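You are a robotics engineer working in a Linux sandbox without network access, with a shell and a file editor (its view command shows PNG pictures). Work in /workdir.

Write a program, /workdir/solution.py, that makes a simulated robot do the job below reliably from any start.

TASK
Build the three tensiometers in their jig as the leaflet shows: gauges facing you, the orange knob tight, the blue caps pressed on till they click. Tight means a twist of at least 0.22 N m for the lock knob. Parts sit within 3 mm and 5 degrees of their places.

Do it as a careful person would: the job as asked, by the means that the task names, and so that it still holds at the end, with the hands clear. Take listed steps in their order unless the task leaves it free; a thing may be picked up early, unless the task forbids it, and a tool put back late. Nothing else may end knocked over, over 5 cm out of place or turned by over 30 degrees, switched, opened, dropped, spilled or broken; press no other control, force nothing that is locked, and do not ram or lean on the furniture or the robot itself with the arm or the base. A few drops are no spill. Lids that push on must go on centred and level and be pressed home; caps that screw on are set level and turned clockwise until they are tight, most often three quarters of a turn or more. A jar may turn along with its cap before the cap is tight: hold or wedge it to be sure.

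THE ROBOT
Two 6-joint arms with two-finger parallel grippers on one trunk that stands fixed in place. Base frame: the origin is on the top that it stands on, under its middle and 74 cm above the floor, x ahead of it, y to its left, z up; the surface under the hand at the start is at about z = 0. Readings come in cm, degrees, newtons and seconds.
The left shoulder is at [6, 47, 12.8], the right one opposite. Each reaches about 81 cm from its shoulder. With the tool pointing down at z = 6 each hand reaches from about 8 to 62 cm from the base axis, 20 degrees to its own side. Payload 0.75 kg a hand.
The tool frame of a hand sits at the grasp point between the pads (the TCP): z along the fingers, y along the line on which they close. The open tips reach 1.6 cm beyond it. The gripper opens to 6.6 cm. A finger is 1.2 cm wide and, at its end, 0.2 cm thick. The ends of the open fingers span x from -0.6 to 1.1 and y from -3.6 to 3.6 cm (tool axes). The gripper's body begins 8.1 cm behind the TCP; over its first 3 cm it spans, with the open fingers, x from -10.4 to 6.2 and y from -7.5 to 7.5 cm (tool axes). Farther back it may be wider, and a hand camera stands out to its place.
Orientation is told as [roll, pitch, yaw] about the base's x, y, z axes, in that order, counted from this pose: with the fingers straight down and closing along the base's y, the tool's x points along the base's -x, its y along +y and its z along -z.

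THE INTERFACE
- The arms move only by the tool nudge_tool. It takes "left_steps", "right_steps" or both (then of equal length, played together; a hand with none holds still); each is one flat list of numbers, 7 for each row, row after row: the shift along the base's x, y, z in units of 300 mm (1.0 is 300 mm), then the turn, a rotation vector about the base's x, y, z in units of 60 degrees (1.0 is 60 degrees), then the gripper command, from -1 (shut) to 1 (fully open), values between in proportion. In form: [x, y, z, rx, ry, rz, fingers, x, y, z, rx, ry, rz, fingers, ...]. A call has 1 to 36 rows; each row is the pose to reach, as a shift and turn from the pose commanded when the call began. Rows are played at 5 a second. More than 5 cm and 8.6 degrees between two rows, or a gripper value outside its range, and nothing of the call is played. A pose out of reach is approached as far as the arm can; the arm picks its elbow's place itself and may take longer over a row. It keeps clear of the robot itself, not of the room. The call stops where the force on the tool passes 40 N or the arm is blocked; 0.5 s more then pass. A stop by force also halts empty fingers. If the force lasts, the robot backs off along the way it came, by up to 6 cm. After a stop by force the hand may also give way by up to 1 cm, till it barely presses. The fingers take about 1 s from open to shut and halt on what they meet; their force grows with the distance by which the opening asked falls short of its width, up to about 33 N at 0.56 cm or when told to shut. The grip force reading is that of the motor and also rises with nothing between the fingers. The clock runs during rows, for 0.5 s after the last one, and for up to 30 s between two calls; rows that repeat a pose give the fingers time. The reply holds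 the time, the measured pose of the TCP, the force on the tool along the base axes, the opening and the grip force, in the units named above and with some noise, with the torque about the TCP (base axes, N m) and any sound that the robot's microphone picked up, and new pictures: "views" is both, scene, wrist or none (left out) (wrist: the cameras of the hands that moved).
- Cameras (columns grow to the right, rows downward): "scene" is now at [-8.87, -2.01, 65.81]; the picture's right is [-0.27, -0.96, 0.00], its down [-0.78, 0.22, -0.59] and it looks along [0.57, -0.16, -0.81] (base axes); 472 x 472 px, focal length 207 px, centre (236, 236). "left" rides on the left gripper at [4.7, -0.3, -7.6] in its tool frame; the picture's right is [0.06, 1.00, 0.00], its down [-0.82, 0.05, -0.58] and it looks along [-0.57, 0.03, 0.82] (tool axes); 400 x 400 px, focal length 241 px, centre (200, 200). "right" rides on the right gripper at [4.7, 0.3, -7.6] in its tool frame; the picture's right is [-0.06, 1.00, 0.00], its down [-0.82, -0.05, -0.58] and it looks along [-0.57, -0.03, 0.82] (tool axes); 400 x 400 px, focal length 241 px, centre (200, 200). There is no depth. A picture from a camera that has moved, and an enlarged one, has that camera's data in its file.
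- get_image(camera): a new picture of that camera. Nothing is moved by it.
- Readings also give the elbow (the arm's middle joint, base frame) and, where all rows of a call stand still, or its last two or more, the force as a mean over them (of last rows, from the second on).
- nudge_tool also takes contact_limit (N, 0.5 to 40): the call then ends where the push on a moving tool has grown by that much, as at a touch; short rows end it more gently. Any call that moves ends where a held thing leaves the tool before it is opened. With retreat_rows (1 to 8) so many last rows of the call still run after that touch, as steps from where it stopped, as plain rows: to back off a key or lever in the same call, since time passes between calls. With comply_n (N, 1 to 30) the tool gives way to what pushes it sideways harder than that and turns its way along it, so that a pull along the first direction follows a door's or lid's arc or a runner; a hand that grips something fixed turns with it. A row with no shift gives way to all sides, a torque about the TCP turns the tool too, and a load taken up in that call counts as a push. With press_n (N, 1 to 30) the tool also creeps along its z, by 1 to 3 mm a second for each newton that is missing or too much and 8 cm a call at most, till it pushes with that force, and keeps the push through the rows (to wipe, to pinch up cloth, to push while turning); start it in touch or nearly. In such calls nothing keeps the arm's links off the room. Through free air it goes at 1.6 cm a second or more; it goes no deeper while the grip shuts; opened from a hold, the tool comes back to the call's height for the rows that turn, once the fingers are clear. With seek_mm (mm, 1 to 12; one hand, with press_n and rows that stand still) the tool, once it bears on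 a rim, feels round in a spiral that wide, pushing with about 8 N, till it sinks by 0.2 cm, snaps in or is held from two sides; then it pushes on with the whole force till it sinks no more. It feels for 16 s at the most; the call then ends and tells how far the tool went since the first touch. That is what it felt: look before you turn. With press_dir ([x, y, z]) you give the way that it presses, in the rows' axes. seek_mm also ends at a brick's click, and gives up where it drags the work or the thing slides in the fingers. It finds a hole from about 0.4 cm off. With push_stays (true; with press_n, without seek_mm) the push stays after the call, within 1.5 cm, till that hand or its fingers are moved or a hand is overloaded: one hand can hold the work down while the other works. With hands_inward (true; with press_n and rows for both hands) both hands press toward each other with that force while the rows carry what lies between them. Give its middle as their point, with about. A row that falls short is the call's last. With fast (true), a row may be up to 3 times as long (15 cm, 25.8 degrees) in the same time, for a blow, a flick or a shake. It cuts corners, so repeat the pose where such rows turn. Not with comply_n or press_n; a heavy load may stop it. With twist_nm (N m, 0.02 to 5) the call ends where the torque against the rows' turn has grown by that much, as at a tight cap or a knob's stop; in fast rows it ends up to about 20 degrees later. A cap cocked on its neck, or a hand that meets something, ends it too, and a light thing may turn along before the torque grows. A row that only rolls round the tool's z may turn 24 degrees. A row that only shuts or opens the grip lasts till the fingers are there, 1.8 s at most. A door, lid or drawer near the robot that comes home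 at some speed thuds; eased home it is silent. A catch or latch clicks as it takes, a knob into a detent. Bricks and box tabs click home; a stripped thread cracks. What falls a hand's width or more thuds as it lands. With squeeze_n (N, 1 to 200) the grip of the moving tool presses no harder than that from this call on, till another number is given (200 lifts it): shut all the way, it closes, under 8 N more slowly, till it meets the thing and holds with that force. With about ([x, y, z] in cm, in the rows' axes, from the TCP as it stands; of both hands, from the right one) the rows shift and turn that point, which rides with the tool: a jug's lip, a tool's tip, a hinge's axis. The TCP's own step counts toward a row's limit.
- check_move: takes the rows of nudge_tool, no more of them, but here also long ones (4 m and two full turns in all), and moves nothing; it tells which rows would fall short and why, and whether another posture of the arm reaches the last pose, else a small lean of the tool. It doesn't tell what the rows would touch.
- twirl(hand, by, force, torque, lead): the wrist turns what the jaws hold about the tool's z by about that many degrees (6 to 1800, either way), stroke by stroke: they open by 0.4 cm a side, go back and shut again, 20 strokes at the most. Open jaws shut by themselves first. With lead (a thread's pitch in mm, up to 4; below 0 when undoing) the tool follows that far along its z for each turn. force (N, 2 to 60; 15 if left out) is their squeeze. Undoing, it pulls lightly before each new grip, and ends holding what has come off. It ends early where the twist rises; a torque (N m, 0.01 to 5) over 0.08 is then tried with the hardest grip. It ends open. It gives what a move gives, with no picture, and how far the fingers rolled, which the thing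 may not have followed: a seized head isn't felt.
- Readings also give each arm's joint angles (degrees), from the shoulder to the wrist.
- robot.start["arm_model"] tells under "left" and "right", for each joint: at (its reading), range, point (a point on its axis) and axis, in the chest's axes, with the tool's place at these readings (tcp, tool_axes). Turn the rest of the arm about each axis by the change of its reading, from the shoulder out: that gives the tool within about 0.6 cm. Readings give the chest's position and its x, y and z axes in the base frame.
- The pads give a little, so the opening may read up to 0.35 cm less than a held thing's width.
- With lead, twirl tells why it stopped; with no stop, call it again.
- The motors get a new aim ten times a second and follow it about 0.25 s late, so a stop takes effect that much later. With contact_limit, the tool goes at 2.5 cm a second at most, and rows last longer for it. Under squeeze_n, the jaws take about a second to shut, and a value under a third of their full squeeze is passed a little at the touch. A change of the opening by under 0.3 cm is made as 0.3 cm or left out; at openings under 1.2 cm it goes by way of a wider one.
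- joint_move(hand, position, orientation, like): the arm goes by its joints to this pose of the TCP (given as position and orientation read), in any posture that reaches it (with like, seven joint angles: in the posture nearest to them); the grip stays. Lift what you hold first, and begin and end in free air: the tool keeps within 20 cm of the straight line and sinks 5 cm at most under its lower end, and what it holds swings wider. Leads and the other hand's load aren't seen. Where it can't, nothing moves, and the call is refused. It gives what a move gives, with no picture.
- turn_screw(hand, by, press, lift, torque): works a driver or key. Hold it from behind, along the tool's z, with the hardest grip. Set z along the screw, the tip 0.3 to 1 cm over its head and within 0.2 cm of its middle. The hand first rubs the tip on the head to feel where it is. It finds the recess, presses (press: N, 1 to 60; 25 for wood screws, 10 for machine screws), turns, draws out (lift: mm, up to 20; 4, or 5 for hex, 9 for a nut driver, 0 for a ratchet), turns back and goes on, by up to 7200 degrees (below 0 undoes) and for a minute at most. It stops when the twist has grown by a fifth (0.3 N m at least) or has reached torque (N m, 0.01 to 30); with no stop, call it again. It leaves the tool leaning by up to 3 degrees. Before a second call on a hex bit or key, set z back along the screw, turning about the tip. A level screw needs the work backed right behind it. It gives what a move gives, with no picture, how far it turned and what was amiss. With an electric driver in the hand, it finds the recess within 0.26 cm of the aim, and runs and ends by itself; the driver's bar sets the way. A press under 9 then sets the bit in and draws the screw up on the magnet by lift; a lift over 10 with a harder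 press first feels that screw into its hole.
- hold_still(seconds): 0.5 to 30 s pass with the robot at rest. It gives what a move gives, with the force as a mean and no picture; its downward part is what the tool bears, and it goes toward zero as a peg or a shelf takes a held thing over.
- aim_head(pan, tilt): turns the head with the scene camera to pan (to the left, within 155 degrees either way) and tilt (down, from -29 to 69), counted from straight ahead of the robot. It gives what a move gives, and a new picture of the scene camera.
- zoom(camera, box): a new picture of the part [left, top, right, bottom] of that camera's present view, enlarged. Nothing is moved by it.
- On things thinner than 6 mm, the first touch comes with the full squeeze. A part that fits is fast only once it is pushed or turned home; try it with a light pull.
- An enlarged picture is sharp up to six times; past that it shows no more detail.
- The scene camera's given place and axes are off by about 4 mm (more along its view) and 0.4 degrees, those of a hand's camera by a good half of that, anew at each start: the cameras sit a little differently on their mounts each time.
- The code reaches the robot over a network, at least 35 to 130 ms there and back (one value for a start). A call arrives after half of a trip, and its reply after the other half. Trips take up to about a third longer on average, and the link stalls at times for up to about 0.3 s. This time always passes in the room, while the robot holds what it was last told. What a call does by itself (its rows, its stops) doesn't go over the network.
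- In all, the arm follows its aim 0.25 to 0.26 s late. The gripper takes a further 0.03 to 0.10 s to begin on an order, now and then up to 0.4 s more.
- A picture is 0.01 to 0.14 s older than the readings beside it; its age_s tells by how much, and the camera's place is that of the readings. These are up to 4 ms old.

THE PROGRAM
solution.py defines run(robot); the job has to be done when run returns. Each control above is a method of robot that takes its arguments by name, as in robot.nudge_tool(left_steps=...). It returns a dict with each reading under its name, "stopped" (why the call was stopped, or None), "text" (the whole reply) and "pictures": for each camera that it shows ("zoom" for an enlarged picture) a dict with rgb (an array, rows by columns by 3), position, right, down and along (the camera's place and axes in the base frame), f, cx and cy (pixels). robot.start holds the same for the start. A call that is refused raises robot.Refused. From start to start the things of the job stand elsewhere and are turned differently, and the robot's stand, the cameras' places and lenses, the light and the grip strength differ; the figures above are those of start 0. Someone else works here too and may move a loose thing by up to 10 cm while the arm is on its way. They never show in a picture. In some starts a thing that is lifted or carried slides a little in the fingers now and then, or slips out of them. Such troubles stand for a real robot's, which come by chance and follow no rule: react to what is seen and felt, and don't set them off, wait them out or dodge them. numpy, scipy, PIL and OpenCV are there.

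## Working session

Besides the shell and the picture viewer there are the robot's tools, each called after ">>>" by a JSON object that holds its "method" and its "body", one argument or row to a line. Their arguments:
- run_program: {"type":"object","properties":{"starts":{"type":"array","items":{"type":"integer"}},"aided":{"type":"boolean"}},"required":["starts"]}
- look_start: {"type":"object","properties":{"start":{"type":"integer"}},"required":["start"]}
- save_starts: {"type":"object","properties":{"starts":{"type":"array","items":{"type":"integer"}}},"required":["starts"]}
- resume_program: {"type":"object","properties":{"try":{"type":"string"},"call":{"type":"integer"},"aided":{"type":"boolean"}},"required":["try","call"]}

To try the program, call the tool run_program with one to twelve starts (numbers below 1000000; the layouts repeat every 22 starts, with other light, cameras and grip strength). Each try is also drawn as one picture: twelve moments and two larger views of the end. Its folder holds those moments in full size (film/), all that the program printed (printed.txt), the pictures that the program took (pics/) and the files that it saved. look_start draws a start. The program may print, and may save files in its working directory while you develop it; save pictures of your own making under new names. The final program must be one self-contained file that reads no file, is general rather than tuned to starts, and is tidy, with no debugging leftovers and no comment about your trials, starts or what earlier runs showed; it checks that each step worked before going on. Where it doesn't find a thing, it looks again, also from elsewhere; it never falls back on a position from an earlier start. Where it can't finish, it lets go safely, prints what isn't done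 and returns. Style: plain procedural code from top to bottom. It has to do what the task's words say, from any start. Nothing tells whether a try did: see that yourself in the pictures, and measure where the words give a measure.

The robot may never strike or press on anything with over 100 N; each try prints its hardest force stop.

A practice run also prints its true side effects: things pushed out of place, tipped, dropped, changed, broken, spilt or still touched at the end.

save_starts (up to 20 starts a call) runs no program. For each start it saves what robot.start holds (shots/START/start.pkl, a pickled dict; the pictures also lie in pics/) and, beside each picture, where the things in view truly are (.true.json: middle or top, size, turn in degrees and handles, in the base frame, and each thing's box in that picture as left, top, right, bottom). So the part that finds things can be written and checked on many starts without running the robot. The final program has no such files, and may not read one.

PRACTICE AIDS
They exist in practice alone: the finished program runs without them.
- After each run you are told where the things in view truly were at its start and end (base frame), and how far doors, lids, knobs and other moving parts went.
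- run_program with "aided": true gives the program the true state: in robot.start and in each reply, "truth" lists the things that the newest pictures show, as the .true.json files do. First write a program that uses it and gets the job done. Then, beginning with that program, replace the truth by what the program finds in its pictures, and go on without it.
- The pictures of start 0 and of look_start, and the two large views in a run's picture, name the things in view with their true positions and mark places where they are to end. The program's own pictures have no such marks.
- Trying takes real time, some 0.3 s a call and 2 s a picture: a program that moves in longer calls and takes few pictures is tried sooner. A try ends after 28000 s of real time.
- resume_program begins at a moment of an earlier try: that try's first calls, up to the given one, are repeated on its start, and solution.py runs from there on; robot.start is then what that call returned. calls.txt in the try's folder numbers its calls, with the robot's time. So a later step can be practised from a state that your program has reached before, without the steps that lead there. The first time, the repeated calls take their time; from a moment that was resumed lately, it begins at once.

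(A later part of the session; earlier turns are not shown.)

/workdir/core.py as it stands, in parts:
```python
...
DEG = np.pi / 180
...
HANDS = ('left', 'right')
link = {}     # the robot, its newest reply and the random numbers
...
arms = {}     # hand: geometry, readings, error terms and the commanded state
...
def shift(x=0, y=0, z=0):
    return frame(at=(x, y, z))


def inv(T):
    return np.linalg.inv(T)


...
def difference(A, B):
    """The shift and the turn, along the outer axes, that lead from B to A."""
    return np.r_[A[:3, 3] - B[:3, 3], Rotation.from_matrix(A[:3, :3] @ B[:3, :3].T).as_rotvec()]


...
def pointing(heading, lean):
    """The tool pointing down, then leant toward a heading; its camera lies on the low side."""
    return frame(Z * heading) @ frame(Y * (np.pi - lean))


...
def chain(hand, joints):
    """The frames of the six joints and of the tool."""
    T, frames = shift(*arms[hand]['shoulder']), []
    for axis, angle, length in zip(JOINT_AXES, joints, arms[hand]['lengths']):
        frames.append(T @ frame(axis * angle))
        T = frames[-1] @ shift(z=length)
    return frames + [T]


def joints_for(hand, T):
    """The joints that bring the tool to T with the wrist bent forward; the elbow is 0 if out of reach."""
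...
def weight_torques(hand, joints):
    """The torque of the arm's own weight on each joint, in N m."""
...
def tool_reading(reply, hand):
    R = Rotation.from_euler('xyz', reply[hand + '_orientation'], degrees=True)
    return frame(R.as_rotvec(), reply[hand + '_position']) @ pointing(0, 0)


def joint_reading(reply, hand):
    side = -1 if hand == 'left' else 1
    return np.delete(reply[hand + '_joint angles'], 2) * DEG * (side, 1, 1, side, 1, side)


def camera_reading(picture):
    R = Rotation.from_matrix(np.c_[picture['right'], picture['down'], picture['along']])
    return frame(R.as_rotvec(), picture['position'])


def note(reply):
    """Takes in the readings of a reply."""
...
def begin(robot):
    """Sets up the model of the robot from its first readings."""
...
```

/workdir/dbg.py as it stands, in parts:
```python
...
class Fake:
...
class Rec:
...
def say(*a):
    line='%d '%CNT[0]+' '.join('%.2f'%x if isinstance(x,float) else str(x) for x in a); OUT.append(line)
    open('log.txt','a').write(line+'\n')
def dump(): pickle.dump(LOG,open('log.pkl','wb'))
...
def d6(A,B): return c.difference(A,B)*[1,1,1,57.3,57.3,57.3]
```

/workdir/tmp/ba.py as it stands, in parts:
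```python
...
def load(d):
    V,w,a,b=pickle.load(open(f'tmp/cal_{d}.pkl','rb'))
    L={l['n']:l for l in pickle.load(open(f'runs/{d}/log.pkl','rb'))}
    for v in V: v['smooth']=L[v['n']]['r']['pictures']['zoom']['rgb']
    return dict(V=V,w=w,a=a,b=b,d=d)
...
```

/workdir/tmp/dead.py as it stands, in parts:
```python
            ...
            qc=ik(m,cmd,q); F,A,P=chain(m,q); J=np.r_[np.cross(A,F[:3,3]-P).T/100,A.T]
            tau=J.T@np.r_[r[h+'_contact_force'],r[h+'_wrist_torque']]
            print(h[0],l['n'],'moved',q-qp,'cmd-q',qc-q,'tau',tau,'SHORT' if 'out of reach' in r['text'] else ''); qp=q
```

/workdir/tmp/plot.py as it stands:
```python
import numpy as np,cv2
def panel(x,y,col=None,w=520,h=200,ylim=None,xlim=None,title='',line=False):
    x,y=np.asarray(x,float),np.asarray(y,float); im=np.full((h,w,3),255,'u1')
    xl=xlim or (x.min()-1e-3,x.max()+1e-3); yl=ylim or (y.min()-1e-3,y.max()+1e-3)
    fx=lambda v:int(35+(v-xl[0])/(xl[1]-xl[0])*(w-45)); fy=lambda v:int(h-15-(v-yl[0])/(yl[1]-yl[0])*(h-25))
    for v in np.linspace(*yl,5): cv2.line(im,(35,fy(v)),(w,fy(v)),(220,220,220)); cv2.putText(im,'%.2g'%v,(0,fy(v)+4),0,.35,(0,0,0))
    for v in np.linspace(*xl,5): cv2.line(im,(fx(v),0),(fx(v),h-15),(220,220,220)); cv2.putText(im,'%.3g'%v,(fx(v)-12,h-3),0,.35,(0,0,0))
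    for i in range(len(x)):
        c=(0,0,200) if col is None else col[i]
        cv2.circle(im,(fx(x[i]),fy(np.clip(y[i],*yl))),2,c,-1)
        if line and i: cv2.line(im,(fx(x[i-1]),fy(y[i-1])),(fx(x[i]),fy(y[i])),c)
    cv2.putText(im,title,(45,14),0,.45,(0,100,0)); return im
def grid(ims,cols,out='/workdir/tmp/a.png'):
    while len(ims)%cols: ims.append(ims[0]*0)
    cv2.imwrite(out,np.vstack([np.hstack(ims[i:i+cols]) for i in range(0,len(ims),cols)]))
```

View /workdir/tmp/a.png

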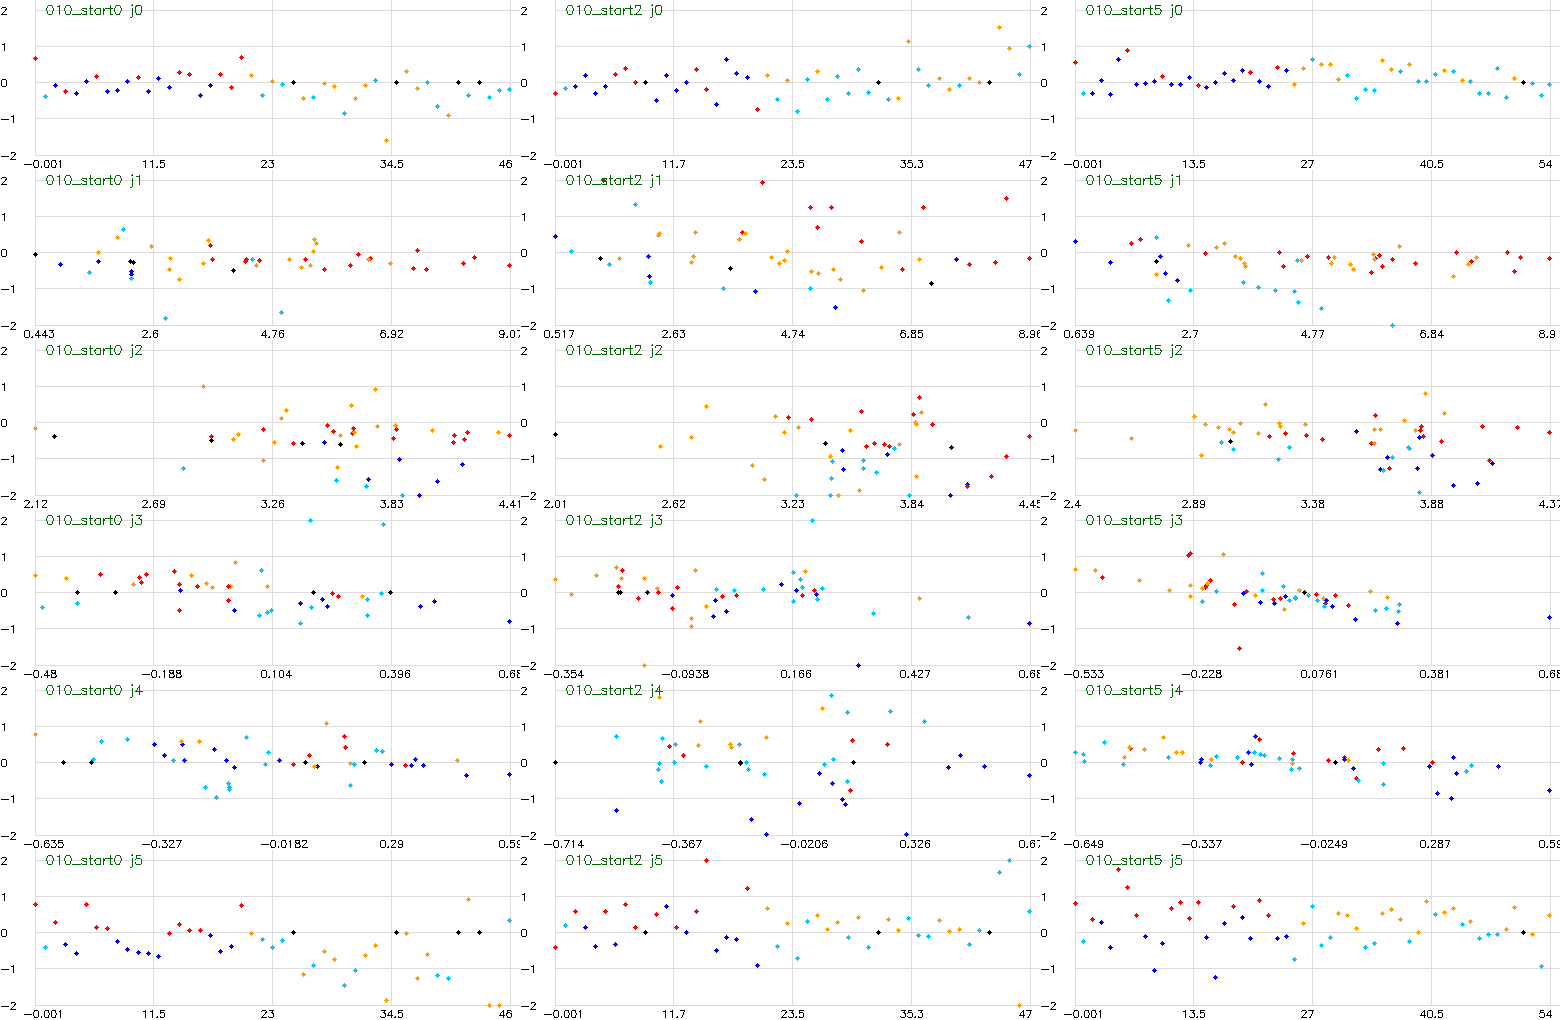

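```bash
cd /workdir && cat > solution.py <<'E'
import sys; sys.path.insert(0, '/workdir')
from dbg import *
import dbg, core as c
from core import *
R = []
def both(cmds, tag):
    kw = {}
    for h in HANDS:
        o = chain(h, arms[h]['aim'])[6]
        kw[h + '_steps'] = np.concatenate([np.r_[difference(chain(h, q[h])[6], o) / np.repeat([30, 60 * DEG], 3), 1] for q in cmds]).tolist()
        arms[h]['aim'] = cmds[-1][h]
    rec(note(link['robot'].nudge_tool(**kw)), tag)
def rec(r, tag):
    R.append((tag, r['t'], {h: (arms[h]['aim'].copy(), arms[h]['joints'].copy(), r[h + '_contact_force'], r[h + '_wrist_torque']) for h in HANDS}))
def run(robot):
    try:
        rb = Rec(robot); begin(rb)
        for k, (rad, az, z, head, lean) in enumerate(((33, 10, 24, 0, 0), (47, 22, 22, 30, 45), (62, 35, 24, -10, 45), (50, 25, 24, -60, 40))):
            q0 = {}
            for h, s in (('left', -1), ('right', 1)):
                T = shift(*(arms[h]['shoulder'] * (1, 1, 0) + (rad * np.cos(az * DEG), s * rad * np.sin(az * DEG), z))) @ pointing(s * (az + head) * DEG, lean * DEG)
                q0[h] = joints_for(h, T)
                if k in (0, 3):
                    r = note(rb.joint_move(hand=h, position=T[:3, 3].tolist(), orientation=Rotation.from_matrix((T @ inv(pointing(0, 0)))[:3, :3]).as_euler('xyz', degrees=True).tolist()))
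                    arms[h]['aim'] = q0[h]
            if k in (0, 3): rec(r, 'jm')
            else: both([{h: arms[h]['aim'] + (q0[h] - arms[h]['aim']) * f for h in HANDS} for f in np.arange(1, 21) / 20], 'go')
            for d in (1, 1.2, 1.4, 1.4, 1.2, 1.0, .8, .6, .4, .2, 0, -.2, -.4, -1, -1, 1, -1, 0, .3):
                both([{h: arms[h]['aim'] + (q0[h] + d * DEG - arms[h]['aim']) * f for h in HANDS} for f in (.5, 1)], d)
            rec(note(rb.hold_still(seconds=5)), 'hold')
    finally:
        pickle.dump(R, open('R.pkl', 'wb'))
E
```

```text
(no output)
```

>>> {"method": "run_program", "body": {
  "starts": [0,2,5]
}}

```text
start 0: the program ran to its end; ended at 111 s after 86 calls; force stops 0; side effects: none; picture: runs/011_start0/film.png
truly, at the start (base frame, cm): porous tip middle [26.5, 24.9, 4.9], turned 153.0 degrees; tensiometer shaft middle [31.2, 15.6, 5.4], turned 153.0 degrees; gauge head middle [40.6, -36.9, 4.4], turned -96.0 degrees; porous tip middle [23.7, 19.4, 4.9], turned 153.0 degrees; tensiometer shaft middle [28.4, 10.0, 6.4], turned 153.0 degrees; gauge head middle [38.3, -43.1, 4.4], turned -119.0 degrees; porous tip middle [20.9, 13.8, 4.9], turned 153.0 degrees; tensiometer shaft middle [34.0, 21.1, 7.4], turned 153.0 degrees; gauge head middle [35.9, -49.9, 4.4], turned -104.0 degrees; steady bar middle [15.5, -15.7, 0.6], turned -93.0 degrees; filler cap middle [20.2, -33.6, 0.9], turned -180.0 degrees; filler cap middle [24.8, -36.2, 0.9], turned -167.0 degrees; filler cap middle [24.2, -44.7, 0.9], turned -178.0 degrees; lock knob middle [22.4, -54.6, 1.1], turned 167.0 degrees; shaft board middle [27.4, 17.5, 1.8], turned -117.0 degrees; gauge board middle [38.1, -43.2, 1.5], turned -110.0 degrees
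truly, at the end (base frame, cm): porous tip middle [26.5, 24.9, 4.9], turned 153.0 degrees; tensiometer shaft middle [31.2, 15.6, 5.4], turned 153.0 degrees; gauge head middle [40.6, -36.9, 4.4], turned -96.0 degrees; porous tip middle [23.7, 19.4, 4.9], turned 153.0 degrees; tensiometer shaft middle [28.4, 10.0, 6.4], turned 153.0 degrees; gauge head middle [38.3, -43.1, 4.4], turned -119.0 degrees; porous tip middle [20.9, 13.8, 4.9], turned 153.0 degrees; tensiometer shaft middle [34.0, 21.1, 7.4], turned 153.0 degrees; gauge head middle [35.9, -49.9, 4.4], turned -104.0 degrees; steady bar middle [15.5, -15.7, 0.6], turned -93.0 degrees; filler cap middle [20.2, -33.6, 0.9], turned -180.0 degrees; filler cap middle [24.8, -36.2, 0.9], turned -167.0 degrees; filler cap middle [24.2, -44.7, 0.9], turned -178.0 degrees; lock knob middle [22.4, -54.6, 1.1], turned 167.0 degrees; leaflet middle [58.3, -48.1, 13.3], turned -92.0 degrees; gauge board middle [38.1, -43.2, 1.5], turned -110.0 degrees

start 2: the program ran to its end; ended at 114 s after 86 calls; force stops 0; side effects: none; picture: runs/011_start2/film.png
truly, at the start (base frame, cm): porous tip middle [20.3, 25.6, 4.9], turned -177.0 degrees; tensiometer shaft middle [29.0, 19.8, 5.4], turned -177.0 degrees; gauge head middle [40.5, -38.6, 4.4], turned -83.0 degrees; porous tip middle [20.6, 19.4, 4.9], turned -177.0 degrees; tensiometer shaft middle [29.3, 13.6, 6.4], turned -177.0 degrees; gauge head middle [39.6, -45.2, 4.4], turned -106.0 degrees; porous tip middle [20.9, 13.2, 4.9], turned -177.0 degrees; tensiometer shaft middle [28.7, 26.0, 7.4], turned -177.0 degrees; gauge head middle [38.7, -52.4, 4.4], turned -91.0 degrees; steady bar middle [21.0, -10.5, 0.6], turned -96.0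 degrees; filler cap middle [22.4, -32.2, 0.9], turned 163.0 degrees; filler cap middle [31.0, -36.2, 0.9], turned 160.0 degrees; filler cap middle [19.8, -40.5, 0.9], turned 162.0 degrees; lock knob middle [24.0, -49.9, 1.1], turned 153.0 degrees; shaft board middle [24.8, 19.6, 1.8], turned -87.0 degrees; gauge board middle [39.4, -45.3, 1.5], turned -97.0 degrees
truly, at the end (base frame, cm): porous tip middle [20.3, 25.6, 4.9], turned -177.0 degrees; tensiometer shaft middle [29.0, 19.8, 5.4], turned -177.0 degrees; gauge head middle [40.5, -38.6, 4.4], turned -83.0 degrees; porous tip middle [20.6, 19.4, 4.9], turned -177.0 degrees; tensiometer shaft middle [29.3, 13.6, 6.4], turned -177.0 degrees; gauge head middle [39.6, -45.2, 4.4], turned -106.0 degrees; porous tip middle [20.9, 13.2, 4.9], turned -177.0 degrees; tensiometer shaft middle [28.7, 26.0, 7.4], turned -177.0 degrees; gauge head middle [38.7, -52.4, 4.4], turned -91.0 degrees; steady bar middle [21.0, -10.5, 0.6], turned -96.0 degrees; filler cap middle [22.4, -32.2, 0.9], turned 163.0 degrees; filler cap middle [31.0, -36.2, 0.9], turned 160.0 degrees; filler cap middle [19.8, -40.5, 0.9], turned 162.0 degrees; lock knob middle [24.0, -49.9, 1.1], turned 153.0 degrees; leaflet middle [57.1, -47.0, 13.3], turned -90.0 degrees; gauge board middle [39.4, -45.3, 1.5], turned -97.0 degrees

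start 5: the program ran to its end; ended at 119 s after 86 calls; force stops 0; side effects: none; picture: runs/011_start5/film.png
truly, at the start (base frame, cm): porous tip middle [21.5, 24.7, 4.9], turned -171.0 degrees; tensiometer shaft middle [30.8, 19.9, 5.4], turned -171.0 degrees; gauge head middle [35.3, -36.0, 4.4], turned -53.0 degrees; porous tip middle [22.5, 18.6, 4.9], turned -171.0 degrees; tensiometer shaft middle [31.8, 13.8, 6.4], turned -171.0 degrees; gauge head middle [37.9, -42.1, 4.4], turned -76.0 degrees; porous tip middle [23.5, 12.4, 4.9], turned -171.0 degrees; tensiometer shaft middle [29.8, 26.0, 7.4], turned -171.0 degrees; gauge head middle [40.7, -48.7, 4.4], turned -61.0 degrees; steady bar middle [16.7, -11.6, 0.6], turned -104.0 degrees; filler cap middle [26.4, -37.5, 0.9], turned 169.0 degrees; filler cap middle [11.0, -35.2, 0.9], turned -164.0 degrees; filler cap middle [17.3, -34.9, 0.9], turned -168.0 degrees; lock knob middle [22.4, -51.8, 1.1], turned -174.0 degrees; shaft board middle [26.6, 19.2, 1.8], turned -81.0 degrees; gauge board middle [37.7, -42.3, 1.5], turned -67.0 degrees
truly, at the end (base frame, cm): porous tip middle [21.5, 24.7, 4.9], turned -171.0 degrees; tensiometer shaft middle [30.8, 19.9, 5.4], turned -171.0 degrees; gauge head middle [35.3, -36.0, 4.4], turned -53.0 degrees; porous tip middle [22.5, 18.6, 4.9], turned -171.0 degrees; tensiometer shaft middle [31.8, 13.8, 6.4], turned -171.0 degrees; gauge head middle [37.9, -42.1, 4.4], turned -76.0 degrees; porous tip middle [23.5, 12.4, 4.9], turned -171.0 degrees; tensiometer shaft middle [29.8, 26.0, 7.4], turned -171.0 degrees; gauge head middle [40.7, -48.7, 4.4], turned -61.0 degrees; steady bar middle [16.7, -11.6, 0.6], turned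 -104.0 degrees; filler cap middle [26.4, -37.5, 0.9], turned 169.0 degrees; filler cap middle [11.0, -35.2, 0.9], turned -164.0 degrees; filler cap middle [17.3, -34.9, 0.9], turned -168.0 degrees; lock knob middle [22.4, -51.8, 1.1], turned -174.0 degrees; leaflet middle [58.9, -41.2, 13.3], turned -88.0 degrees; gauge board middle [37.7, -42.3, 1.5], turned -67.0 degrees
```

```bash
cd /workdir && cat > tmp/fric2.py <<'E'
import sys; sys.path.insert(0,'/workdir'); sys.path.insert(0,'/workdir/tmp')
from dbg import *
from core import *
from plot import *
begin(Fake(pickle.load(open('runs/010_start0/log.pkl','rb'))[0]['r']))
ims=[None]*18
for si,d in enumerate((0,2,5)):
    R=pickle.load(open(f'runs/011_start{d}/R.pkl','rb'))
    for j in range(6):
        y=[(r[2][h][0]-r[2][h][1])[j]/DEG for h in HANDS for r in R]
        col=[(0,0,0) if r[0] in('jm','go') else (0,160,0) if r[0]=='hold' else (0,0,255) if h=='left' else (255,0,0) for h in HANDS for r in R]
        ims[3*j+si]=panel(np.arange(len(y)),y,col,ylim=(-1.6,1.6),title=f'{d} j{j}',h=170,line=True)
grid(ims,3)
R=pickle.load(open(f'runs/011_start0/R.pkl','rb'))
for r in R[21:43]: print(r[0],r[1],(r[2]['left'][0]-r[2]['left'][1])/DEG,r[2]['left'][2],r[2]['left'][3])
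for k in (1,22,43,64): print(weight_torques('left',R[k][2]['left'][1]),weight_torques('right',R[k][2]['right'][1]))
E
python3 tmp/fric2.py
```

```text
go 31.5 [-0.17 -0.26 -0.13 -0.86 -0.1   0.84] [1.2, -0.6, 2.6] [0.06, 0.09, -0.01]
1 32.4 [ 0.17 -0.3  -0.11  0.21 -0.05  0.12] [0.1, -1.3, 1.5] [-0.08, 0.04, 0.13]
1.2 33.4 [ 0.32 -0.31 -0.15 -0.31 -0.08  0.2 ] [1.0, 0.0, 1.8] [-0.06, -0.04, 0.04]
1.4 34.3 [ 0.25 -0.46 -0.22 -0.09 -0.2   0.22] [-1.2, -0.3, 1.5] [-0.01, 0.01, 0.09]
1.4 35.3 [ 0.18 -0.51 -0.22  0.02 -0.3   0.07] [-1.5, -0.7, 2.0] [-0.03, 0.02, 0.06]
1.2 36.2 [ 0.04 -0.67 -0.54 -0.28  0.01 -0.06] [0.2, -0.3, 0.9] [0.0, 0.03, -0.1]
1.0 37.2 [-0.19 -0.91 -0.63 -0.3  -0.54  0.08] [-2.0, -0.1, -0.9] [0.03, -0.06, 0.05]
0.8 38.1 [-0.27 -1.07 -0.83 -0.35 -0.15 -0.13] [0.4, 0.5, -0.5] [0.04, 0.08, -0.01]
0.6 39.1 [-0.33 -1.29 -0.95  0.01 -0.13 -0.2 ] [-0.4, 0.4, -1.5] [0.04, 0.07, -0.04]
0.4 40.0 [-0.3  -1.51 -0.93 -0.2  -0.42 -0.28] [-0.6, 0.8, -3.3] [-0.03, -0.02, -0.06]
0.2 41.0 [-0.35 -1.57 -0.99 -0.   -0.31 -0.24] [1.5, -0.5, -2.4] [0.03, 0.08, -0.03]
0 42.0 [-0.29 -1.45 -0.94 -0.18 -0.38 -0.24] [-0.6, 1.5, -3.3] [-0.05, 0.02, -0.12]
-0.2 42.9 [-0.05 -1.28 -0.89 -0.72 -0.03  0.38] [2.4, 0.2, -2.3] [-0.01, 0.03, -0.12]
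-0.4 44.0 [-0.29 -1.4  -0.81 -0.49 -0.34  0.17] [-0.5, 0.6, -3.5] [-0.04, -0.08, -0.02]
-1 44.9 [-0.28 -1.47 -1.01 -0.41 -0.37  0.08] [-0.1, 0.7, -3.0] [0.05, 0.09, -0.04]
-1 45.9 [-0.28 -1.4  -1.08 -0.25 -0.18 -0.03] [1.0, 0.7, -2.4] [0.06, 0.1, -0.03]
1 46.8 [ 0.17 -0.2  -0.19  0.14  0.02  0.17] [0.3, -1.0, 1.6] [-0.09, 0.02, 0.14]
-1 47.8 [-0.19 -1.44 -1.04 -0.6  -0.35 -0.01] [-0.8, 0.9, -3.6] [0.08, 0.03, -0.13]
0 48.7 [ 0.32 -0.4  -0.11 -0.02 -0.01  0.15] [0.6, -1.1, 2.4] [-0.12, 0.04, 0.05]
0.3 49.7 [ 0.55 -0.23 -0.2  -0.49  0.27  0.54] [1.1, -0.7, 1.8] [-0.04, 0.0, -0.01]
hold 55.2 [ 0.45 -0.24 -0.39 -0.41  0.27  0.46] [-0.1, -0.5, 1.5] [-0.05, 0.01, -0.03]
go 59.8 [-0.22 -0.57 -0.97  0.51 -0.3  -0.56] [-7.1, 6.1, -2.9] [-0.05, -0.01, -0.09]
[ 0.    4.7   3.94 -0.01  0.05  0.  ] [ 0.    4.71  3.94 -0.01  0.05  0.  ]
[0.   5.63 4.21 0.42 0.28 0.  ] [ 0.    5.63  4.22 -0.43  0.28  0.  ]
[ 0.    8.37  4.5  -0.16  0.59  0.  ] [0.   8.35 4.5  0.14 0.59 0.  ]
[ 0.    7.25  4.01 -0.59  0.08  0.  ] [0.   7.27 4.01 0.58 0.07 0.  ]
```

View /workdir/tmp/a.png

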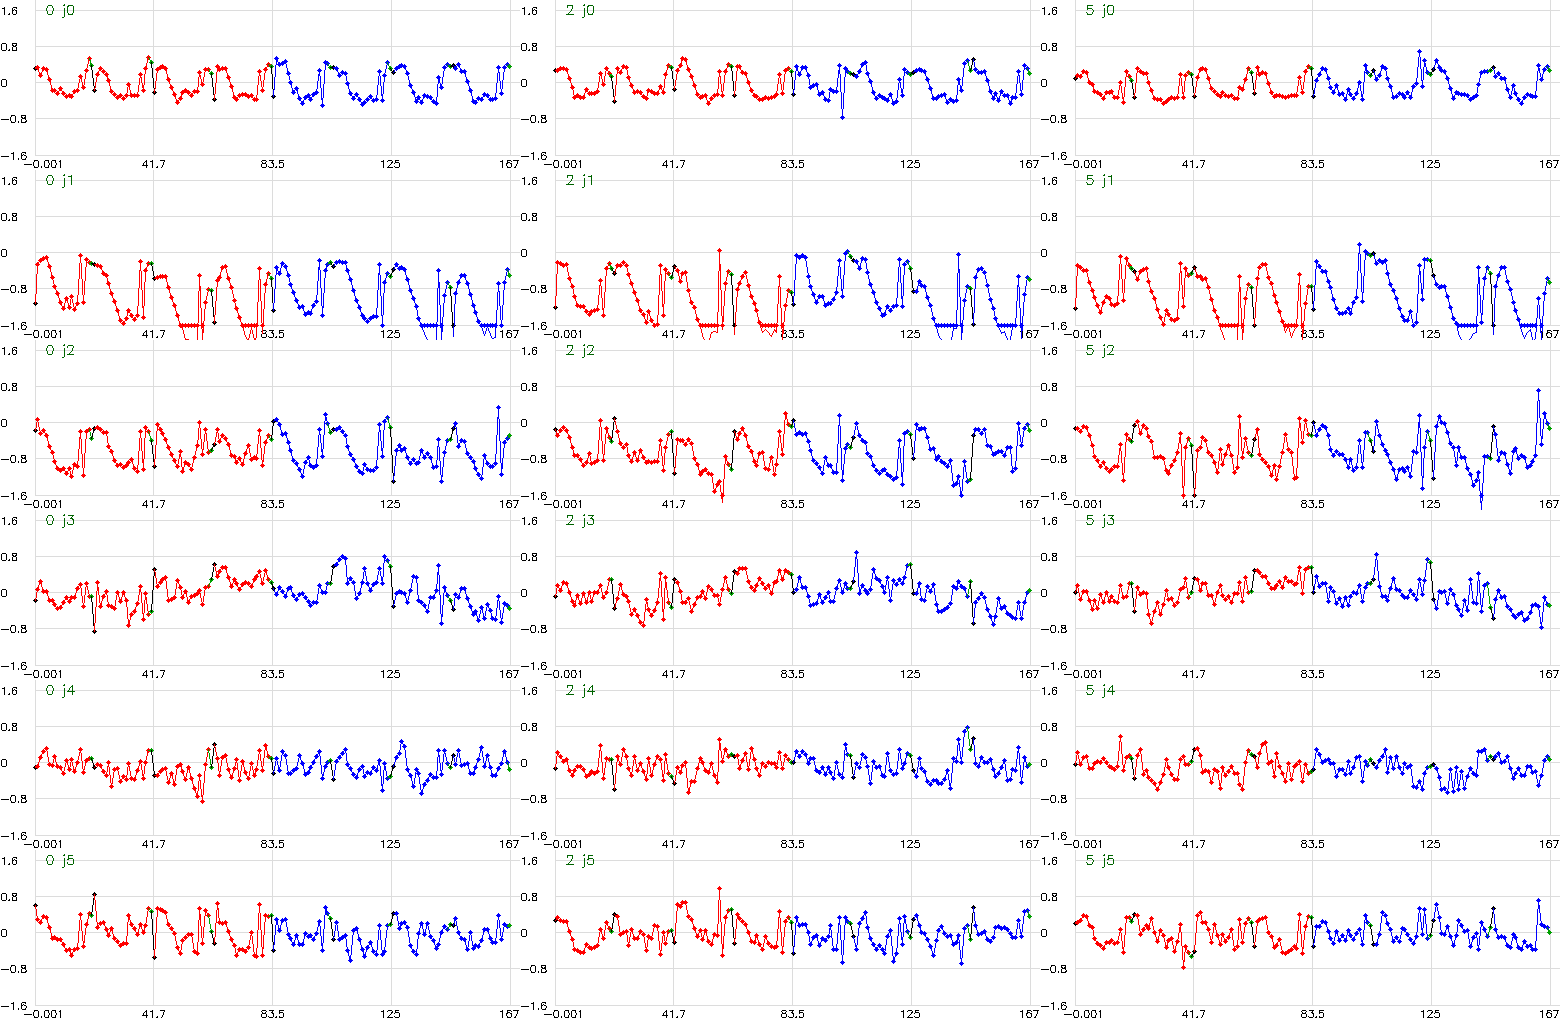

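```bash
cd /workdir && cat > tmp/noise.py <<'E'
import sys; sys.path.insert(0,'/workdir')
from dbg import *
from core import *
for d in (0,2,5):
    L=pickle.load(open(f'runs/010_start{d}/log.pkl','rb')); begin(Fake(L[0]['r']))
    A=[];B=[];C=[];D=[];E=[]
    for a,b,e in zip(L[1:],L[2:],L[3:]):
        if a['call']=='nudge_tool' and b['call']=='zoom' and b['args']['camera'] in HANDS and e['call']=='zoom':
            h=b['args']['camera']
            if h!='left': continue
            T1=tool_reading(a['r'],h); T2=camera_reading(b['r']['pictures']['zoom'])@inv(arms[h]['mount']); T3=camera_reading(e['r']['pictures']['zoom'])@inv(arms[h]['mount'])
            A.append(d6(inv(T2)@T1,np.eye(4))); B.append(d6(T3,T2)); C.append((joint_reading(a['r'],h)+arms[h]['zero']-joints_for(h,T2))/DEG)
            D.append(d6(inv(T2)@chain(h,joint_reading(a['r'],h)+arms[h]['zero'])[6],np.eye(4)))
    for n,x in zip(('pose-cam','cam-cam','joints-cam','fk-cam'),(A,B,C,D)): print(d,n,np.mean(x,0).round(3).tolist(),np.std(x,0).round(3).tolist())
print(L[20]['r'].keys(), L[20]['call']); 
z=[l for l in L if l['call']=='zoom'][10]; print(z['r'].keys(), {k:v for k,v in z['r']['pictures']['zoom'].items() if k!='rgb'}); print(L[0]['r']['arm_model']['left'])
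E
python3 tmp/noise.py
```

```text
0 pose-cam [-0.048, 0.083, 0.075, -0.003, -0.038, -0.013] [0.083, 0.05, 0.046, 0.05, 0.032, 0.028]
0 cam-cam [0.002, 0.0, -0.004, 0.009, 0.007, 0.003] [0.009, 0.003, 0.011, 0.035, 0.021, 0.037]
0 joints-cam [-0.029, 0.242, -0.278, -0.087, 0.004, -0.044] [0.179, 0.186, 0.303, 0.095, 0.167, 0.219]
0 fk-cam [-0.05, 0.093, 0.063, 0.001, 0.001, -0.035] [0.1, 0.055, 0.049, 0.037, 0.048, 0.051]
2 pose-cam [0.027, 0.07, 0.039, 0.117, -0.108, 0.005] [0.059, 0.055, 0.044, 0.107, 0.085, 0.085]
2 cam-cam [0.002, 0.004, -0.005, 0.007, -0.008, 0.008] [0.011, 0.009, 0.015, 0.028, 0.024, 0.042]
2 joints-cam [0.139, 0.215, -0.295, -0.182, 0.149, 0.319] [0.226, 0.164, 0.273, 0.28, 0.227, 0.396]
2 fk-cam [0.006, 0.077, -0.004, 0.102, -0.086, 0.069] [0.063, 0.075, 0.056, 0.074, 0.062, 0.078]
5 pose-cam [0.059, 0.11, 0.036, -0.114, 0.079, -0.035] [0.06, 0.053, 0.032, 0.051, 0.069, 0.047]
5 cam-cam [-0.002, 0.002, -0.004, 0.004, 0.0, -0.003] [0.004, 0.005, 0.008, 0.007, 0.006, 0.007]
5 joints-cam [0.188, 0.18, -0.187, 0.155, -0.138, 0.07] [0.157, 0.11, 0.177, 0.221, 0.094, 0.231]
5 fk-cam [0.051, 0.141, 0.034, -0.138, 0.074, 0.006] [0.106, 0.1, 0.035, 0.123, 0.129, 0.066]
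dict_keys(['stopped', 'text', 't', 'left_position', 'left_orientation', 'left_contact_force', 'left_mean force', 'left_wrist_torque', 'left_finger_gap', 'left_grip_force', 'left_joint angles', 'left_elbow', 'right_position', 'right_orientation', 'right_contact_force', 'right_mean force', 'right_wrist_torque', 'right_finger_gap', 'right_grip_force', 'right_joint angles', 'right_elbow', "left joints allow a turn about the tool's z of", 'chest position', 'chest axes', 'head pan, tilt', 'pictures']) nudge_tool
dict_keys(['stopped', 'text', '3.77 times; it has an f, cx and cy of its own', 'pictures']) {'position': array([15.6 , 39.19, 24.21]), 'right': array([0.92, 0.38, 0.06]), 'down': array([ 0.18, -0.57,  0.8 ]), 'along': array([ 0.34, -0.73, -0.59]), 'f': 910.0, 'cx': 147.2, 'cy': 539.6, 'age_s': 0.04}
{'at': [50.78, 12.0, 0.0, 66.7, 0.07, 102.57, 50.5], 'range': [[-175.0, 175.0], [-104.0, 70.0], [0.0, 0.0], [2.0, 178.0], [-175.0, 175.0], [-105.0, 126.0], [-175.0, 175.0]], 'point': [[6.0, 47.0, -4.8], [6.0, 47.0, 0.0], [6.0, 47.0, 0.0], [13.63, 37.66, 28.11], [26.03, 22.46, 32.03], [32.23, 14.87, 33.99], [32.07, 15.04, 23.52]], 'axis': [[0.0, 0.0, -1.0], [0.7747, 0.6324, 0.0], [0.0, 0.0, 0.0], [0.7747, 0.6324, 0.0], [-0.6201, 0.7596, -0.196], [0.7748, 0.6322, -0.0012], [0.0149, -0.0164, 0.9998]], 'slides': [False, False, False, False, False, False, False], 'tcp': [31.94, 15.19, 14.02], 'tool_axes': [[-0.9999, 0.0041, 0.0142], [0.0043, 0.9999, 0.0163], [-0.0141, 0.0164, -0.9998]]}
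```

```bash
cd /workdir && cat > tmp/noise2.py <<'E'
import sys; sys.path.insert(0,'/workdir')
from dbg import *
from core import *
np.set_printoptions(precision=3)
L=pickle.load(open(f'runs/010_start0/log.pkl','rb')); begin(Fake(L[0]['r']))
for l in L[5:34]:
    r=l['r']
    if l['call']=='zoom':
        if l['args']['camera']=='left': T=camera_reading(r['pictures']['zoom'])@inv(arms['left']['mount']); print('   cam',T[:3,3],joints_for('left',T)/DEG)
        continue
    note(r); print(r['t'],r['right_position'],r['right_orientation'],r['right_joint angles'],arms['right']['joints']/DEG,'|',r['left_position'],arms['left']['joints']/DEG)
E
python3 tmp/noise2.py
```

```text
25.1 [26.75, -47.09, 29.99] [0.0, 0.4, 0.0] [-0.2, -26.6, 0.0, 101.8, 0.0, 105.2, -0.2] [ -0.185 -15.331  90.494  -0.001 105.237  -0.186] | [26.92, 47.01, 29.93] [ -0.199 -15.511  90.763   0.311 104.55   -0.221]
   cam [26.926 47.009 29.976] [ -0.186 -15.465  90.637   0.293 104.652  -0.234]
26.8 [26.74, -47.09, 29.98] [0.0, 0.4, 0.0] [-0.2, -26.6, 0.0, 101.8, 0.0, 105.2, -0.2] [ -0.185 -15.354  90.53   -0.001 105.224  -0.186] | [26.91, 47.06, 29.92] [  0.226 -15.534  90.798  -0.    104.536   0.126]
   cam [26.914 47.077 29.975] [  0.234 -15.479  90.65    0.041 104.664   0.123]
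27.9 [26.74, -47.09, 29.98] [0.0, 0.4, 0.0] [-0.2, -26.6, 0.0, 101.8, 0.0, 105.2, -0.2] [ -0.185 -15.354  90.53   -0.001 105.224  -0.186] | [26.9, 47.06, 29.92] [  0.227 -15.553  90.811  -0.    104.541   0.126]
29.5 [26.76, -47.09, 30.02] [0.0, 0.1, 0.1] [-0.2, -26.8, 0.0, 101.9, 0.0, 105.1, -0.4] [ -0.186 -15.488  90.546  -0.001 105.041  -0.286] | [26.9, 47.07, 29.91] [  0.254 -15.557  90.834  -0.001 104.523   0.154]
31.2 [26.75, -47.1, 30.01] [0.0, 0.1, 0.1] [-0.3, -26.8, 0.0, 101.9, 0.0, 105.1, -0.4] [ -0.214 -15.511  90.583  -0.001 105.028  -0.314] | [26.91, 47.07, 29.91] [  0.254 -15.539  90.821  -0.001 104.518   0.154]
32.7 [26.75, -47.11, 30.0] [0.0, 0.1, 0.1] [-0.3, -26.8, 0.0, 101.9, 0.0, 105.0, -0.4] [ -0.241 -15.516  90.606  -0.001 105.01   -0.341] | [26.91, 47.07, 29.91] [  0.254 -15.602  90.867  -0.001 104.435   0.154]
39.0 [26.72, -47.12, 29.98] [0.0, 0.1, 0.1] [-0.3, -26.8, 0.0, 102.0, 0.0, 105.0, -0.4] [ -0.269 -15.579  90.691  -0.001 104.988  -0.369] | [39.27, 5.33, 12.99] [-34.38   48.463  56.303 -51.831  83.529 104.139]
   cam [39.245  5.566 13.009] [-34.189  48.084  56.919 -51.781  83.482 104.452]
   cam [39.245  5.567 13.009] [-34.189  48.082  56.923 -51.782  83.479 104.461]
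42.8 [26.71, -47.12, 29.97] [0.0, 0.2, 0.1] [-0.3, -26.8, 0.0, 102.0, 0.0, 105.0, -0.4] [ -0.269 -15.539  90.682  -0.001 105.057  -0.369] | [23.93, 31.47, 19.24] [-28.582 -24.248 120.039 -15.904  67.346  44.233]
   cam [23.829 31.565 19.265] [-28.482 -24.535 120.152 -15.894  67.551  44.316]
   cam [23.829 31.566 19.264] [-28.481 -24.532 120.15  -15.895  67.556  44.316]
47.2 [26.68, -47.12, 29.99] [0.0, 0.2, 0.0] [-0.3, -26.9, 0.0, 102.0, 0.0, 105.1, -0.4] [ -0.269 -15.584  90.675  -0.001 105.109  -0.27 ] | [33.24, 20.16, 27.19] [-44.59   16.877  63.335   0.035 100.458 -60.482]
   cam [33.291 20.174 27.221] [-44.537  16.943  63.189   0.067 100.539 -60.463]
   cam [33.291 20.174 27.231] [-44.537  16.947  63.165   0.067 100.559 -60.463]
51.7 [26.67, -47.12, 29.98] [0.0, 0.2, 0.0] [-0.4, -26.9, 0.0, 102.1, 0.0, 105.1, -0.4] [ -0.269 -15.607  90.711  -0.001 105.096  -0.27 ] | [15.91, 23.35, 16.36] [-73.466 -33.711 137.729  14.158  34.391 -19.394]
   cam [15.807 23.471 16.407] [-73.734 -34.128 137.801  14.288  34.801 -19.626]
   cam [15.807 23.471 16.407] [-73.731 -34.126 137.799  14.279  34.804 -19.613]
54.6 [26.66, -47.12, 29.98] [0.0, 0.2, 0.0] [-0.4, -26.9, 0.0, 102.1, 0.0, 105.1, -0.4] [ -0.27  -15.625  90.724  -0.001 105.101  -0.27 ] | [29.32, 22.17, 19.37] [-38.841  -4.726 105.711 -15.876  59.555  38.761]
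   cam [29.189 22.281 19.415] [-38.848  -5.052 105.91  -15.822  59.709  38.693]
   cam [29.199 22.281 19.416] [-38.833  -5.04  105.899 -15.832  59.706  38.712]
57.7 [26.66, -47.13, 29.98] [0.0, 0.2, 0.0] [-0.4, -26.9, 0.0, 102.1, 0.0, 105.1, -0.4] [ -0.297 -15.625  90.724  -0.001 105.101  -0.297] | [32.13, 5.76, 25.52] [-52.509  32.945  44.798 -12.676  94.353  54.339]
   cam [32.059  5.91  25.578] [-52.485  32.654  45.124 -12.633  94.43   54.416]
```

```bash
cd /workdir && cat > solution.py <<'E'
import sys; sys.path.insert(0, '/workdir')
from dbg import *
import dbg, core as c
from core import *
h = 'left'
def st(r, tag):
    note(r); say(tag, r['t'], 'd', d6(tool_reading(r, h), link['T']), 'q', (arms[h]['joints'] - joints_for(h, link['T'])) / DEG, 'F', r[h + '_contact_force'], r.get(h + '_mean force'))
def rows(steps, g=-1, **kw):
    return link['robot'].nudge_tool(left_steps=[float(v) for s in steps for v in (*np.divide(s, 30), 0, 0, 0, g)], **kw)
def jm(T):
    link['T'] = T
    st(link['robot'].joint_move(hand=h, position=T[:3, 3].tolist(), orientation=Rotation.from_matrix((T @ inv(pointing(0, 0)))[:3, :3]).as_euler('xyz', degrees=True).tolist()), 'jm')
def run(robot):
    rb = Rec(robot); begin(rb)
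    jm(shift(46, 30, 22) @ pointing(-.4, .5)); jm(shift(46, 30, 9) @ pointing(-.4, .5))
    for k in range(7): st(rows([(0, 0, 0)]), 'zero1')
    for k in range(4): st(rows([(0, 0, 0)] * 8), 'zero8')
    for k in range(2): st(rb.hold_still(seconds=1), 'hold')
    for k in range(7):
        link['T'] = shift(z=-.3) @ link['T']; st(rows([(0, 0, -.1), (0, 0, -.2), (0, 0, -.3)]), 'down')
    st(rows([(0, 0, -.3 * i) for i in range(1, 30)], contact_limit=3), 'touch3')
    st(rb.hold_still(seconds=1), 'hold')
    st(rows([(0, 0, 0)] * 2), 'zero')
    st(rows([(0, 0, 1), (0, 0, 2)]), 'up2')
    st(rows([(0, 0, 0)] * 12, press_n=4, press_dir=[0, 0, -1]), 'press4')
    st(rows([(0, 0, 0)] * 2), 'zero')
    st(rows([(0, 0, 0)] * 12, press_n=12, press_dir=[0, 0, -1]), 'press12')
    st(rows([(0, 0, 0)] * 2), 'zero')
    st(rows([(0, 0, 1), (0, 0, 2), (0, 0, 3), (0, 0, 4)]), 'up4')
    st(rows([(0, 0, 0)] * 3, press_n=6, press_dir=[0, 0, -1], seek_mm=4), 'seek')
    st(rows([(0, 0, 1), (0, 0, 2), (0, 0, 3), (0, 0, 4)]), 'up4')
    dump()
E
```

```text
(no output)
```

>>> {"method": "run_program", "body": {
  "starts": [0]
}}

```text
start 0: the program ran to its end; ended at 66 s after 33 calls; force stops 0; side effects: none; picture: runs/012_start0/film.png
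truly, at the start (base frame, cm): porous tip middle [26.5, 24.9, 4.9], turned 153.0 degrees; tensiometer shaft middle [31.2, 15.6, 5.4], turned 153.0 degrees; gauge head middle [40.6, -36.9, 4.4], turned -96.0 degrees; porous tip middle [23.7, 19.4, 4.9], turned 153.0 degrees; tensiometer shaft middle [28.4, 10.0, 6.4], turned 153.0 degrees; gauge head middle [38.3, -43.1, 4.4], turned -119.0 degrees; porous tip middle [20.9, 13.8, 4.9], turned 153.0 degrees; tensiometer shaft middle [34.0, 21.1, 7.4], turned 153.0 degrees; gauge head middle [35.9, -49.9, 4.4], turned -104.0 degrees; steady bar middle [15.5, -15.7, 0.6], turned -93.0 degrees; filler cap middle [20.2, -33.6, 0.9], turned -180.0 degrees; filler cap middle [24.8, -36.2, 0.9], turned -167.0 degrees; filler cap middle [24.2, -44.7, 0.9], turned -178.0 degrees; lock knob middle [22.4, -54.6, 1.1], turned 167.0 degrees; shaft board middle [27.4, 17.5, 1.8], turned -117.0 degrees; gauge board middle [38.1, -43.2, 1.5], turned -110.0 degrees
truly, at the end (base frame, cm): porous tip middle [26.5, 24.9, 4.9], turned 153.0 degrees; tensiometer shaft middle [31.2, 15.6, 5.4], turned 153.0 degrees; gauge head middle [40.6, -36.9, 4.4], turned -96.0 degrees; porous tip middle [23.7, 19.4, 4.9], turned 153.0 degrees; tensiometer shaft middle [28.4, 10.0, 6.4], turned 153.0 degrees; gauge head middle [38.3, -43.1, 4.4], turned -119.0 degrees; porous tip middle [20.9, 13.8, 4.9], turned 153.0 degrees; tensiometer shaft middle [34.0, 21.1, 7.4], turned 153.0 degrees; gauge head middle [35.9, -49.9, 4.4], turned -104.0 degrees; steady bar middle [15.5, -15.7, 0.6], turned -93.0 degrees; filler cap middle [20.2, -33.6, 0.9], turned -180.0 degrees; filler cap middle [24.8, -36.2, 0.9], turned -167.0 degrees; filler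 cap middle [24.2, -44.7, 0.9], turned -178.0 degrees; lock knob middle [22.4, -54.6, 1.1], turned 167.0 degrees; shaft board middle [27.4, 17.5, 1.8], turned -117.0 degrees; gauge board middle [38.1, -43.2, 1.5], turned -110.0 degrees
```

```bash
cd /workdir && cat runs/012_start0/log.txt | cut -c1-260
```

```text
1 jm 1.80 d [ 0.02 -0.17 -1.05  0.4   1.62 -0.02] q [-0.1   1.29  0.02 -0.25  0.33 -0.06] F [6.9, -4.2, 2.1] None
2 jm 3.00 d [-0.23 -0.11 -0.28  0.01  0.7  -0.22] q [-0.12  0.23  0.09 -0.56  0.33  0.45] F [1.2, -0.5, 2.0] None
3 zero1 4.50 d [-0.25 -0.03 -0.42  0.25  0.81 -0.23] q [-0.1   0.36  0.15 -0.28  0.34  0.31] F [-0.2, 0.8, 0.7] [-0.26, 0.18, 1.7]
4 zero1 5.30 d [-0.25 -0.03 -0.43  0.25  0.81 -0.23] q [-0.1   0.37  0.16 -0.28  0.32  0.31] F [0.3, 0.9, 2.0] [-0.34, 0.47, 1.18]
5 zero1 6.00 d [-0.26 -0.02 -0.44  0.25  0.81 -0.23] q [-0.09  0.36  0.2  -0.29  0.29  0.32] F [-0.9, 0.3, 1.0] [-0.52, 0.37, 1.22]
6 zero1 6.80 d [-0.26 -0.02 -0.45  0.29  0.91 -0.23] q [-0.09  0.4   0.13 -0.29  0.42  0.32] F [-0.7, 0.8, 0.7] [-1.04, 0.43, 1.14]
7 zero1 7.50 d [-0.27 -0.01 -0.46  0.29  0.91 -0.23] q [-0.08  0.39  0.17 -0.29  0.39  0.34] F [-0.8, 0.1, 1.6] [-0.32, 0.56, 1.15]
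8 zero1 8.30 d [-0.27 -0.01 -0.47  0.29  0.91 -0.23] q [-0.08  0.4   0.17 -0.29  0.37  0.34] F [-0.7, 1.1, 0.8] [-0.44, 0.42, 1.49]
9 zero1 9.00 d [-0.27 -0.03 -0.46  0.29  0.91 -0.23] q [-0.12  0.4   0.15 -0.26  0.4   0.29] F [-1.4, 0.4, 1.5] [-0.97, 0.52, 1.25]
10 zero8 11.20 d [-0.27 -0.02 -0.49  0.29  0.91 -0.23] q [-0.1   0.43  0.18 -0.28  0.34  0.31] F [-0.2, 1.0, 1.0] [-0.66, 0.62, 0.97]
11 zero8 13.30 d [-0.28 -0.01 -0.51  0.33  1.   -0.23] q [-0.09  0.46  0.15 -0.29  0.44  0.33] F [-1.0, 1.0, 1.2] [-0.57, 0.5, 0.98]
12 zero8 15.50 d [-0.31  0.03 -0.57  0.33  1.   -0.13] q [-0.08  0.45  0.29 -0.21  0.3   0.19] F [-0.7, 0.5, 0.4] [-0.78, 0.43, 1.09]
13 zero8 17.60 d [-0.32  0.04 -0.59  0.33  1.   -0.13] q [-0.07  0.45  0.34 -0.22  0.26  0.2 ] F [-0.3, 0.6, 1.2] [-0.6, 0.71, 0.84]
14 hold 19.20 d [-0.32  0.04 -0.6   0.37  1.09 -0.13] q [-0.07  0.5   0.27 -0.22  0.38  0.2 ] F [-0.5, 0.5, 0.6] [-0.42, 0.5, 0.8]
15 hold 20.70 d [-0.32  0.05 -0.61  0.37  1.09 -0.13] q [-0.05  0.5   0.29 -0.23  0.36  0.23] F [-0.7, 0.2, 0.8] [-0.65, 0.63, 0.7]
16 down 21.90 d [-0.19  0.06 -0.33  0.33  0.78 -0.18] q [ 0.02  0.3   0.03 -0.19  0.52  0.34] F [0.2, -0.2, 3.0] None
17 down 23.00 d [-0.14  0.02 -0.26  0.29  0.69 -0.18] q [-0.01  0.3  -0.09 -0.17  0.54  0.3 ] F [1.1, -0.1, 2.7] None
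18 down 24.20 d [-0.2   0.04 -0.38  0.33  0.78 -0.18] q [-0.02  0.36  0.07 -0.16  0.42  0.29] F [-0.4, 0.2, 2.8] None
19 down 25.30 d [-0.17  0.01 -0.33  0.29  0.69 -0.18] q [-0.05  0.34  0.01 -0.14  0.39  0.24] F [1.2, -0.2, 2.6] None
20 down 26.50 d [-0.2   0.03 -0.28  0.29  0.69 -0.18] q [-0.03  0.23  0.05 -0.15  0.47  0.27] F [1.2, -0.7, 2.4] None
21 down 27.60 d [-0.18  0.01 -0.26  0.29  0.69 -0.18] q [-0.05  0.25 -0.03 -0.14  0.52  0.24] F [1.1, 0.0, 2.1] None
22 down 28.80 d [-0.16  0.01 -0.34  0.33  0.78 -0.28] q [-0.01  0.4  -0.09 -0.29  0.54  0.5 ] F [0.5, 0.6, 2.3] None
23 STOPPED stopped in row 19 (left hand): the force on the tool changed by as much as was asked; the commanded pose now lies on the row's line, as far along as the tool got
23   text: stopped in row 19 (left hand): the force on the tool changed by as much as was asked; the commanded pose now lies on the row's line, as far along as the tool got
23 touch3 33.00 d [-0.18  0.01 -5.16  0.54  0.58 -0.34] q [-0.15  6.55  2.9   0.54 -8.7  -0.23] F [-2.3, 0.8, 1.3] None
24 hold 34.60 d [-0.19  0.02 -5.16  0.58  0.68 -0.44] q [-0.11  6.55  2.85  0.33 -8.55  0.1 ] F [-0.5, 0.3, 0.0] [-1.25, 1.32, 0.1]
25 zero 35.50 d [-0.19  0.02 -5.16  0.62  0.77 -0.44] q [-0.11  6.57  2.78  0.32 -8.4   0.1 ] F [-1.0, 1.0, -0.2] [-1.26, 1.23, -0.1]
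26 up2 36.50 d [-0.6   0.12 -4.04  0.6   1.64 -0.43] q [-0.05  4.6   2.55 -0.7  -5.41  0.95] F [-0.4, -1.0, -3.8] None
27 press4 39.40 d [ 0.   -0.16 -5.2  -0.18 -0.2  -0.43] q [ -0.08   6.73   3.16  -0.83 -10.14   1.05] F [-4.9, 1.1, 8.9] [-2.37, 0.31, 4.74]
28 zero 40.40 d [ 0.   -0.16 -5.2  -0.18 -0.2  -0.43] q [ -0.08   6.73   3.16  -0.83 -10.14   1.05] F [-4.3, 1.3, 7.4] [-3.71, 0.68, 7.82]
29 press12 43.30 d [ 0.   -0.17 -5.21 -0.22 -0.29 -0.43] q [ -0.1    6.73   3.23  -0.81 -10.31   1.02] F [-10.6, 2.8, 17.9] [-7.99, 2.45, 14.09]
30 zero 44.30 d [ 0.   -0.17 -5.21 -0.26 -0.38 -0.43] q [ -0.1    6.72   3.3   -0.82 -10.47   1.03] F [-10.6, 3.7, 19.3] [-10.43, 3.49, 18.34]
31 up4 45.60 d [-0.58  0.12 -3.12  0.6   1.64 -0.43] q [-0.03  3.41  2.   -0.67 -3.66  0.93] F [0.4, -0.1, -4.5] None
32   text: the left tool went since the first touch: [-1.33, 0.21, 0.0]
32 seek 64.40 d [-1.28  0.08 -5.21 -0.47 -1.59  0.92] q [ -1.14   4.74   7.03   5.67 -13.34  -7.24] F [9.2, 2.3, 7.2] [-1.29, 0.46, 7.55]
33 up4 65.70 d [-3.12 -0.4  -3.08  0.64  1.52  0.02] q [-2.88  0.17  6.67  3.75 -5.12 -6.09] F [0.2, 0.1, -4.4] None
```

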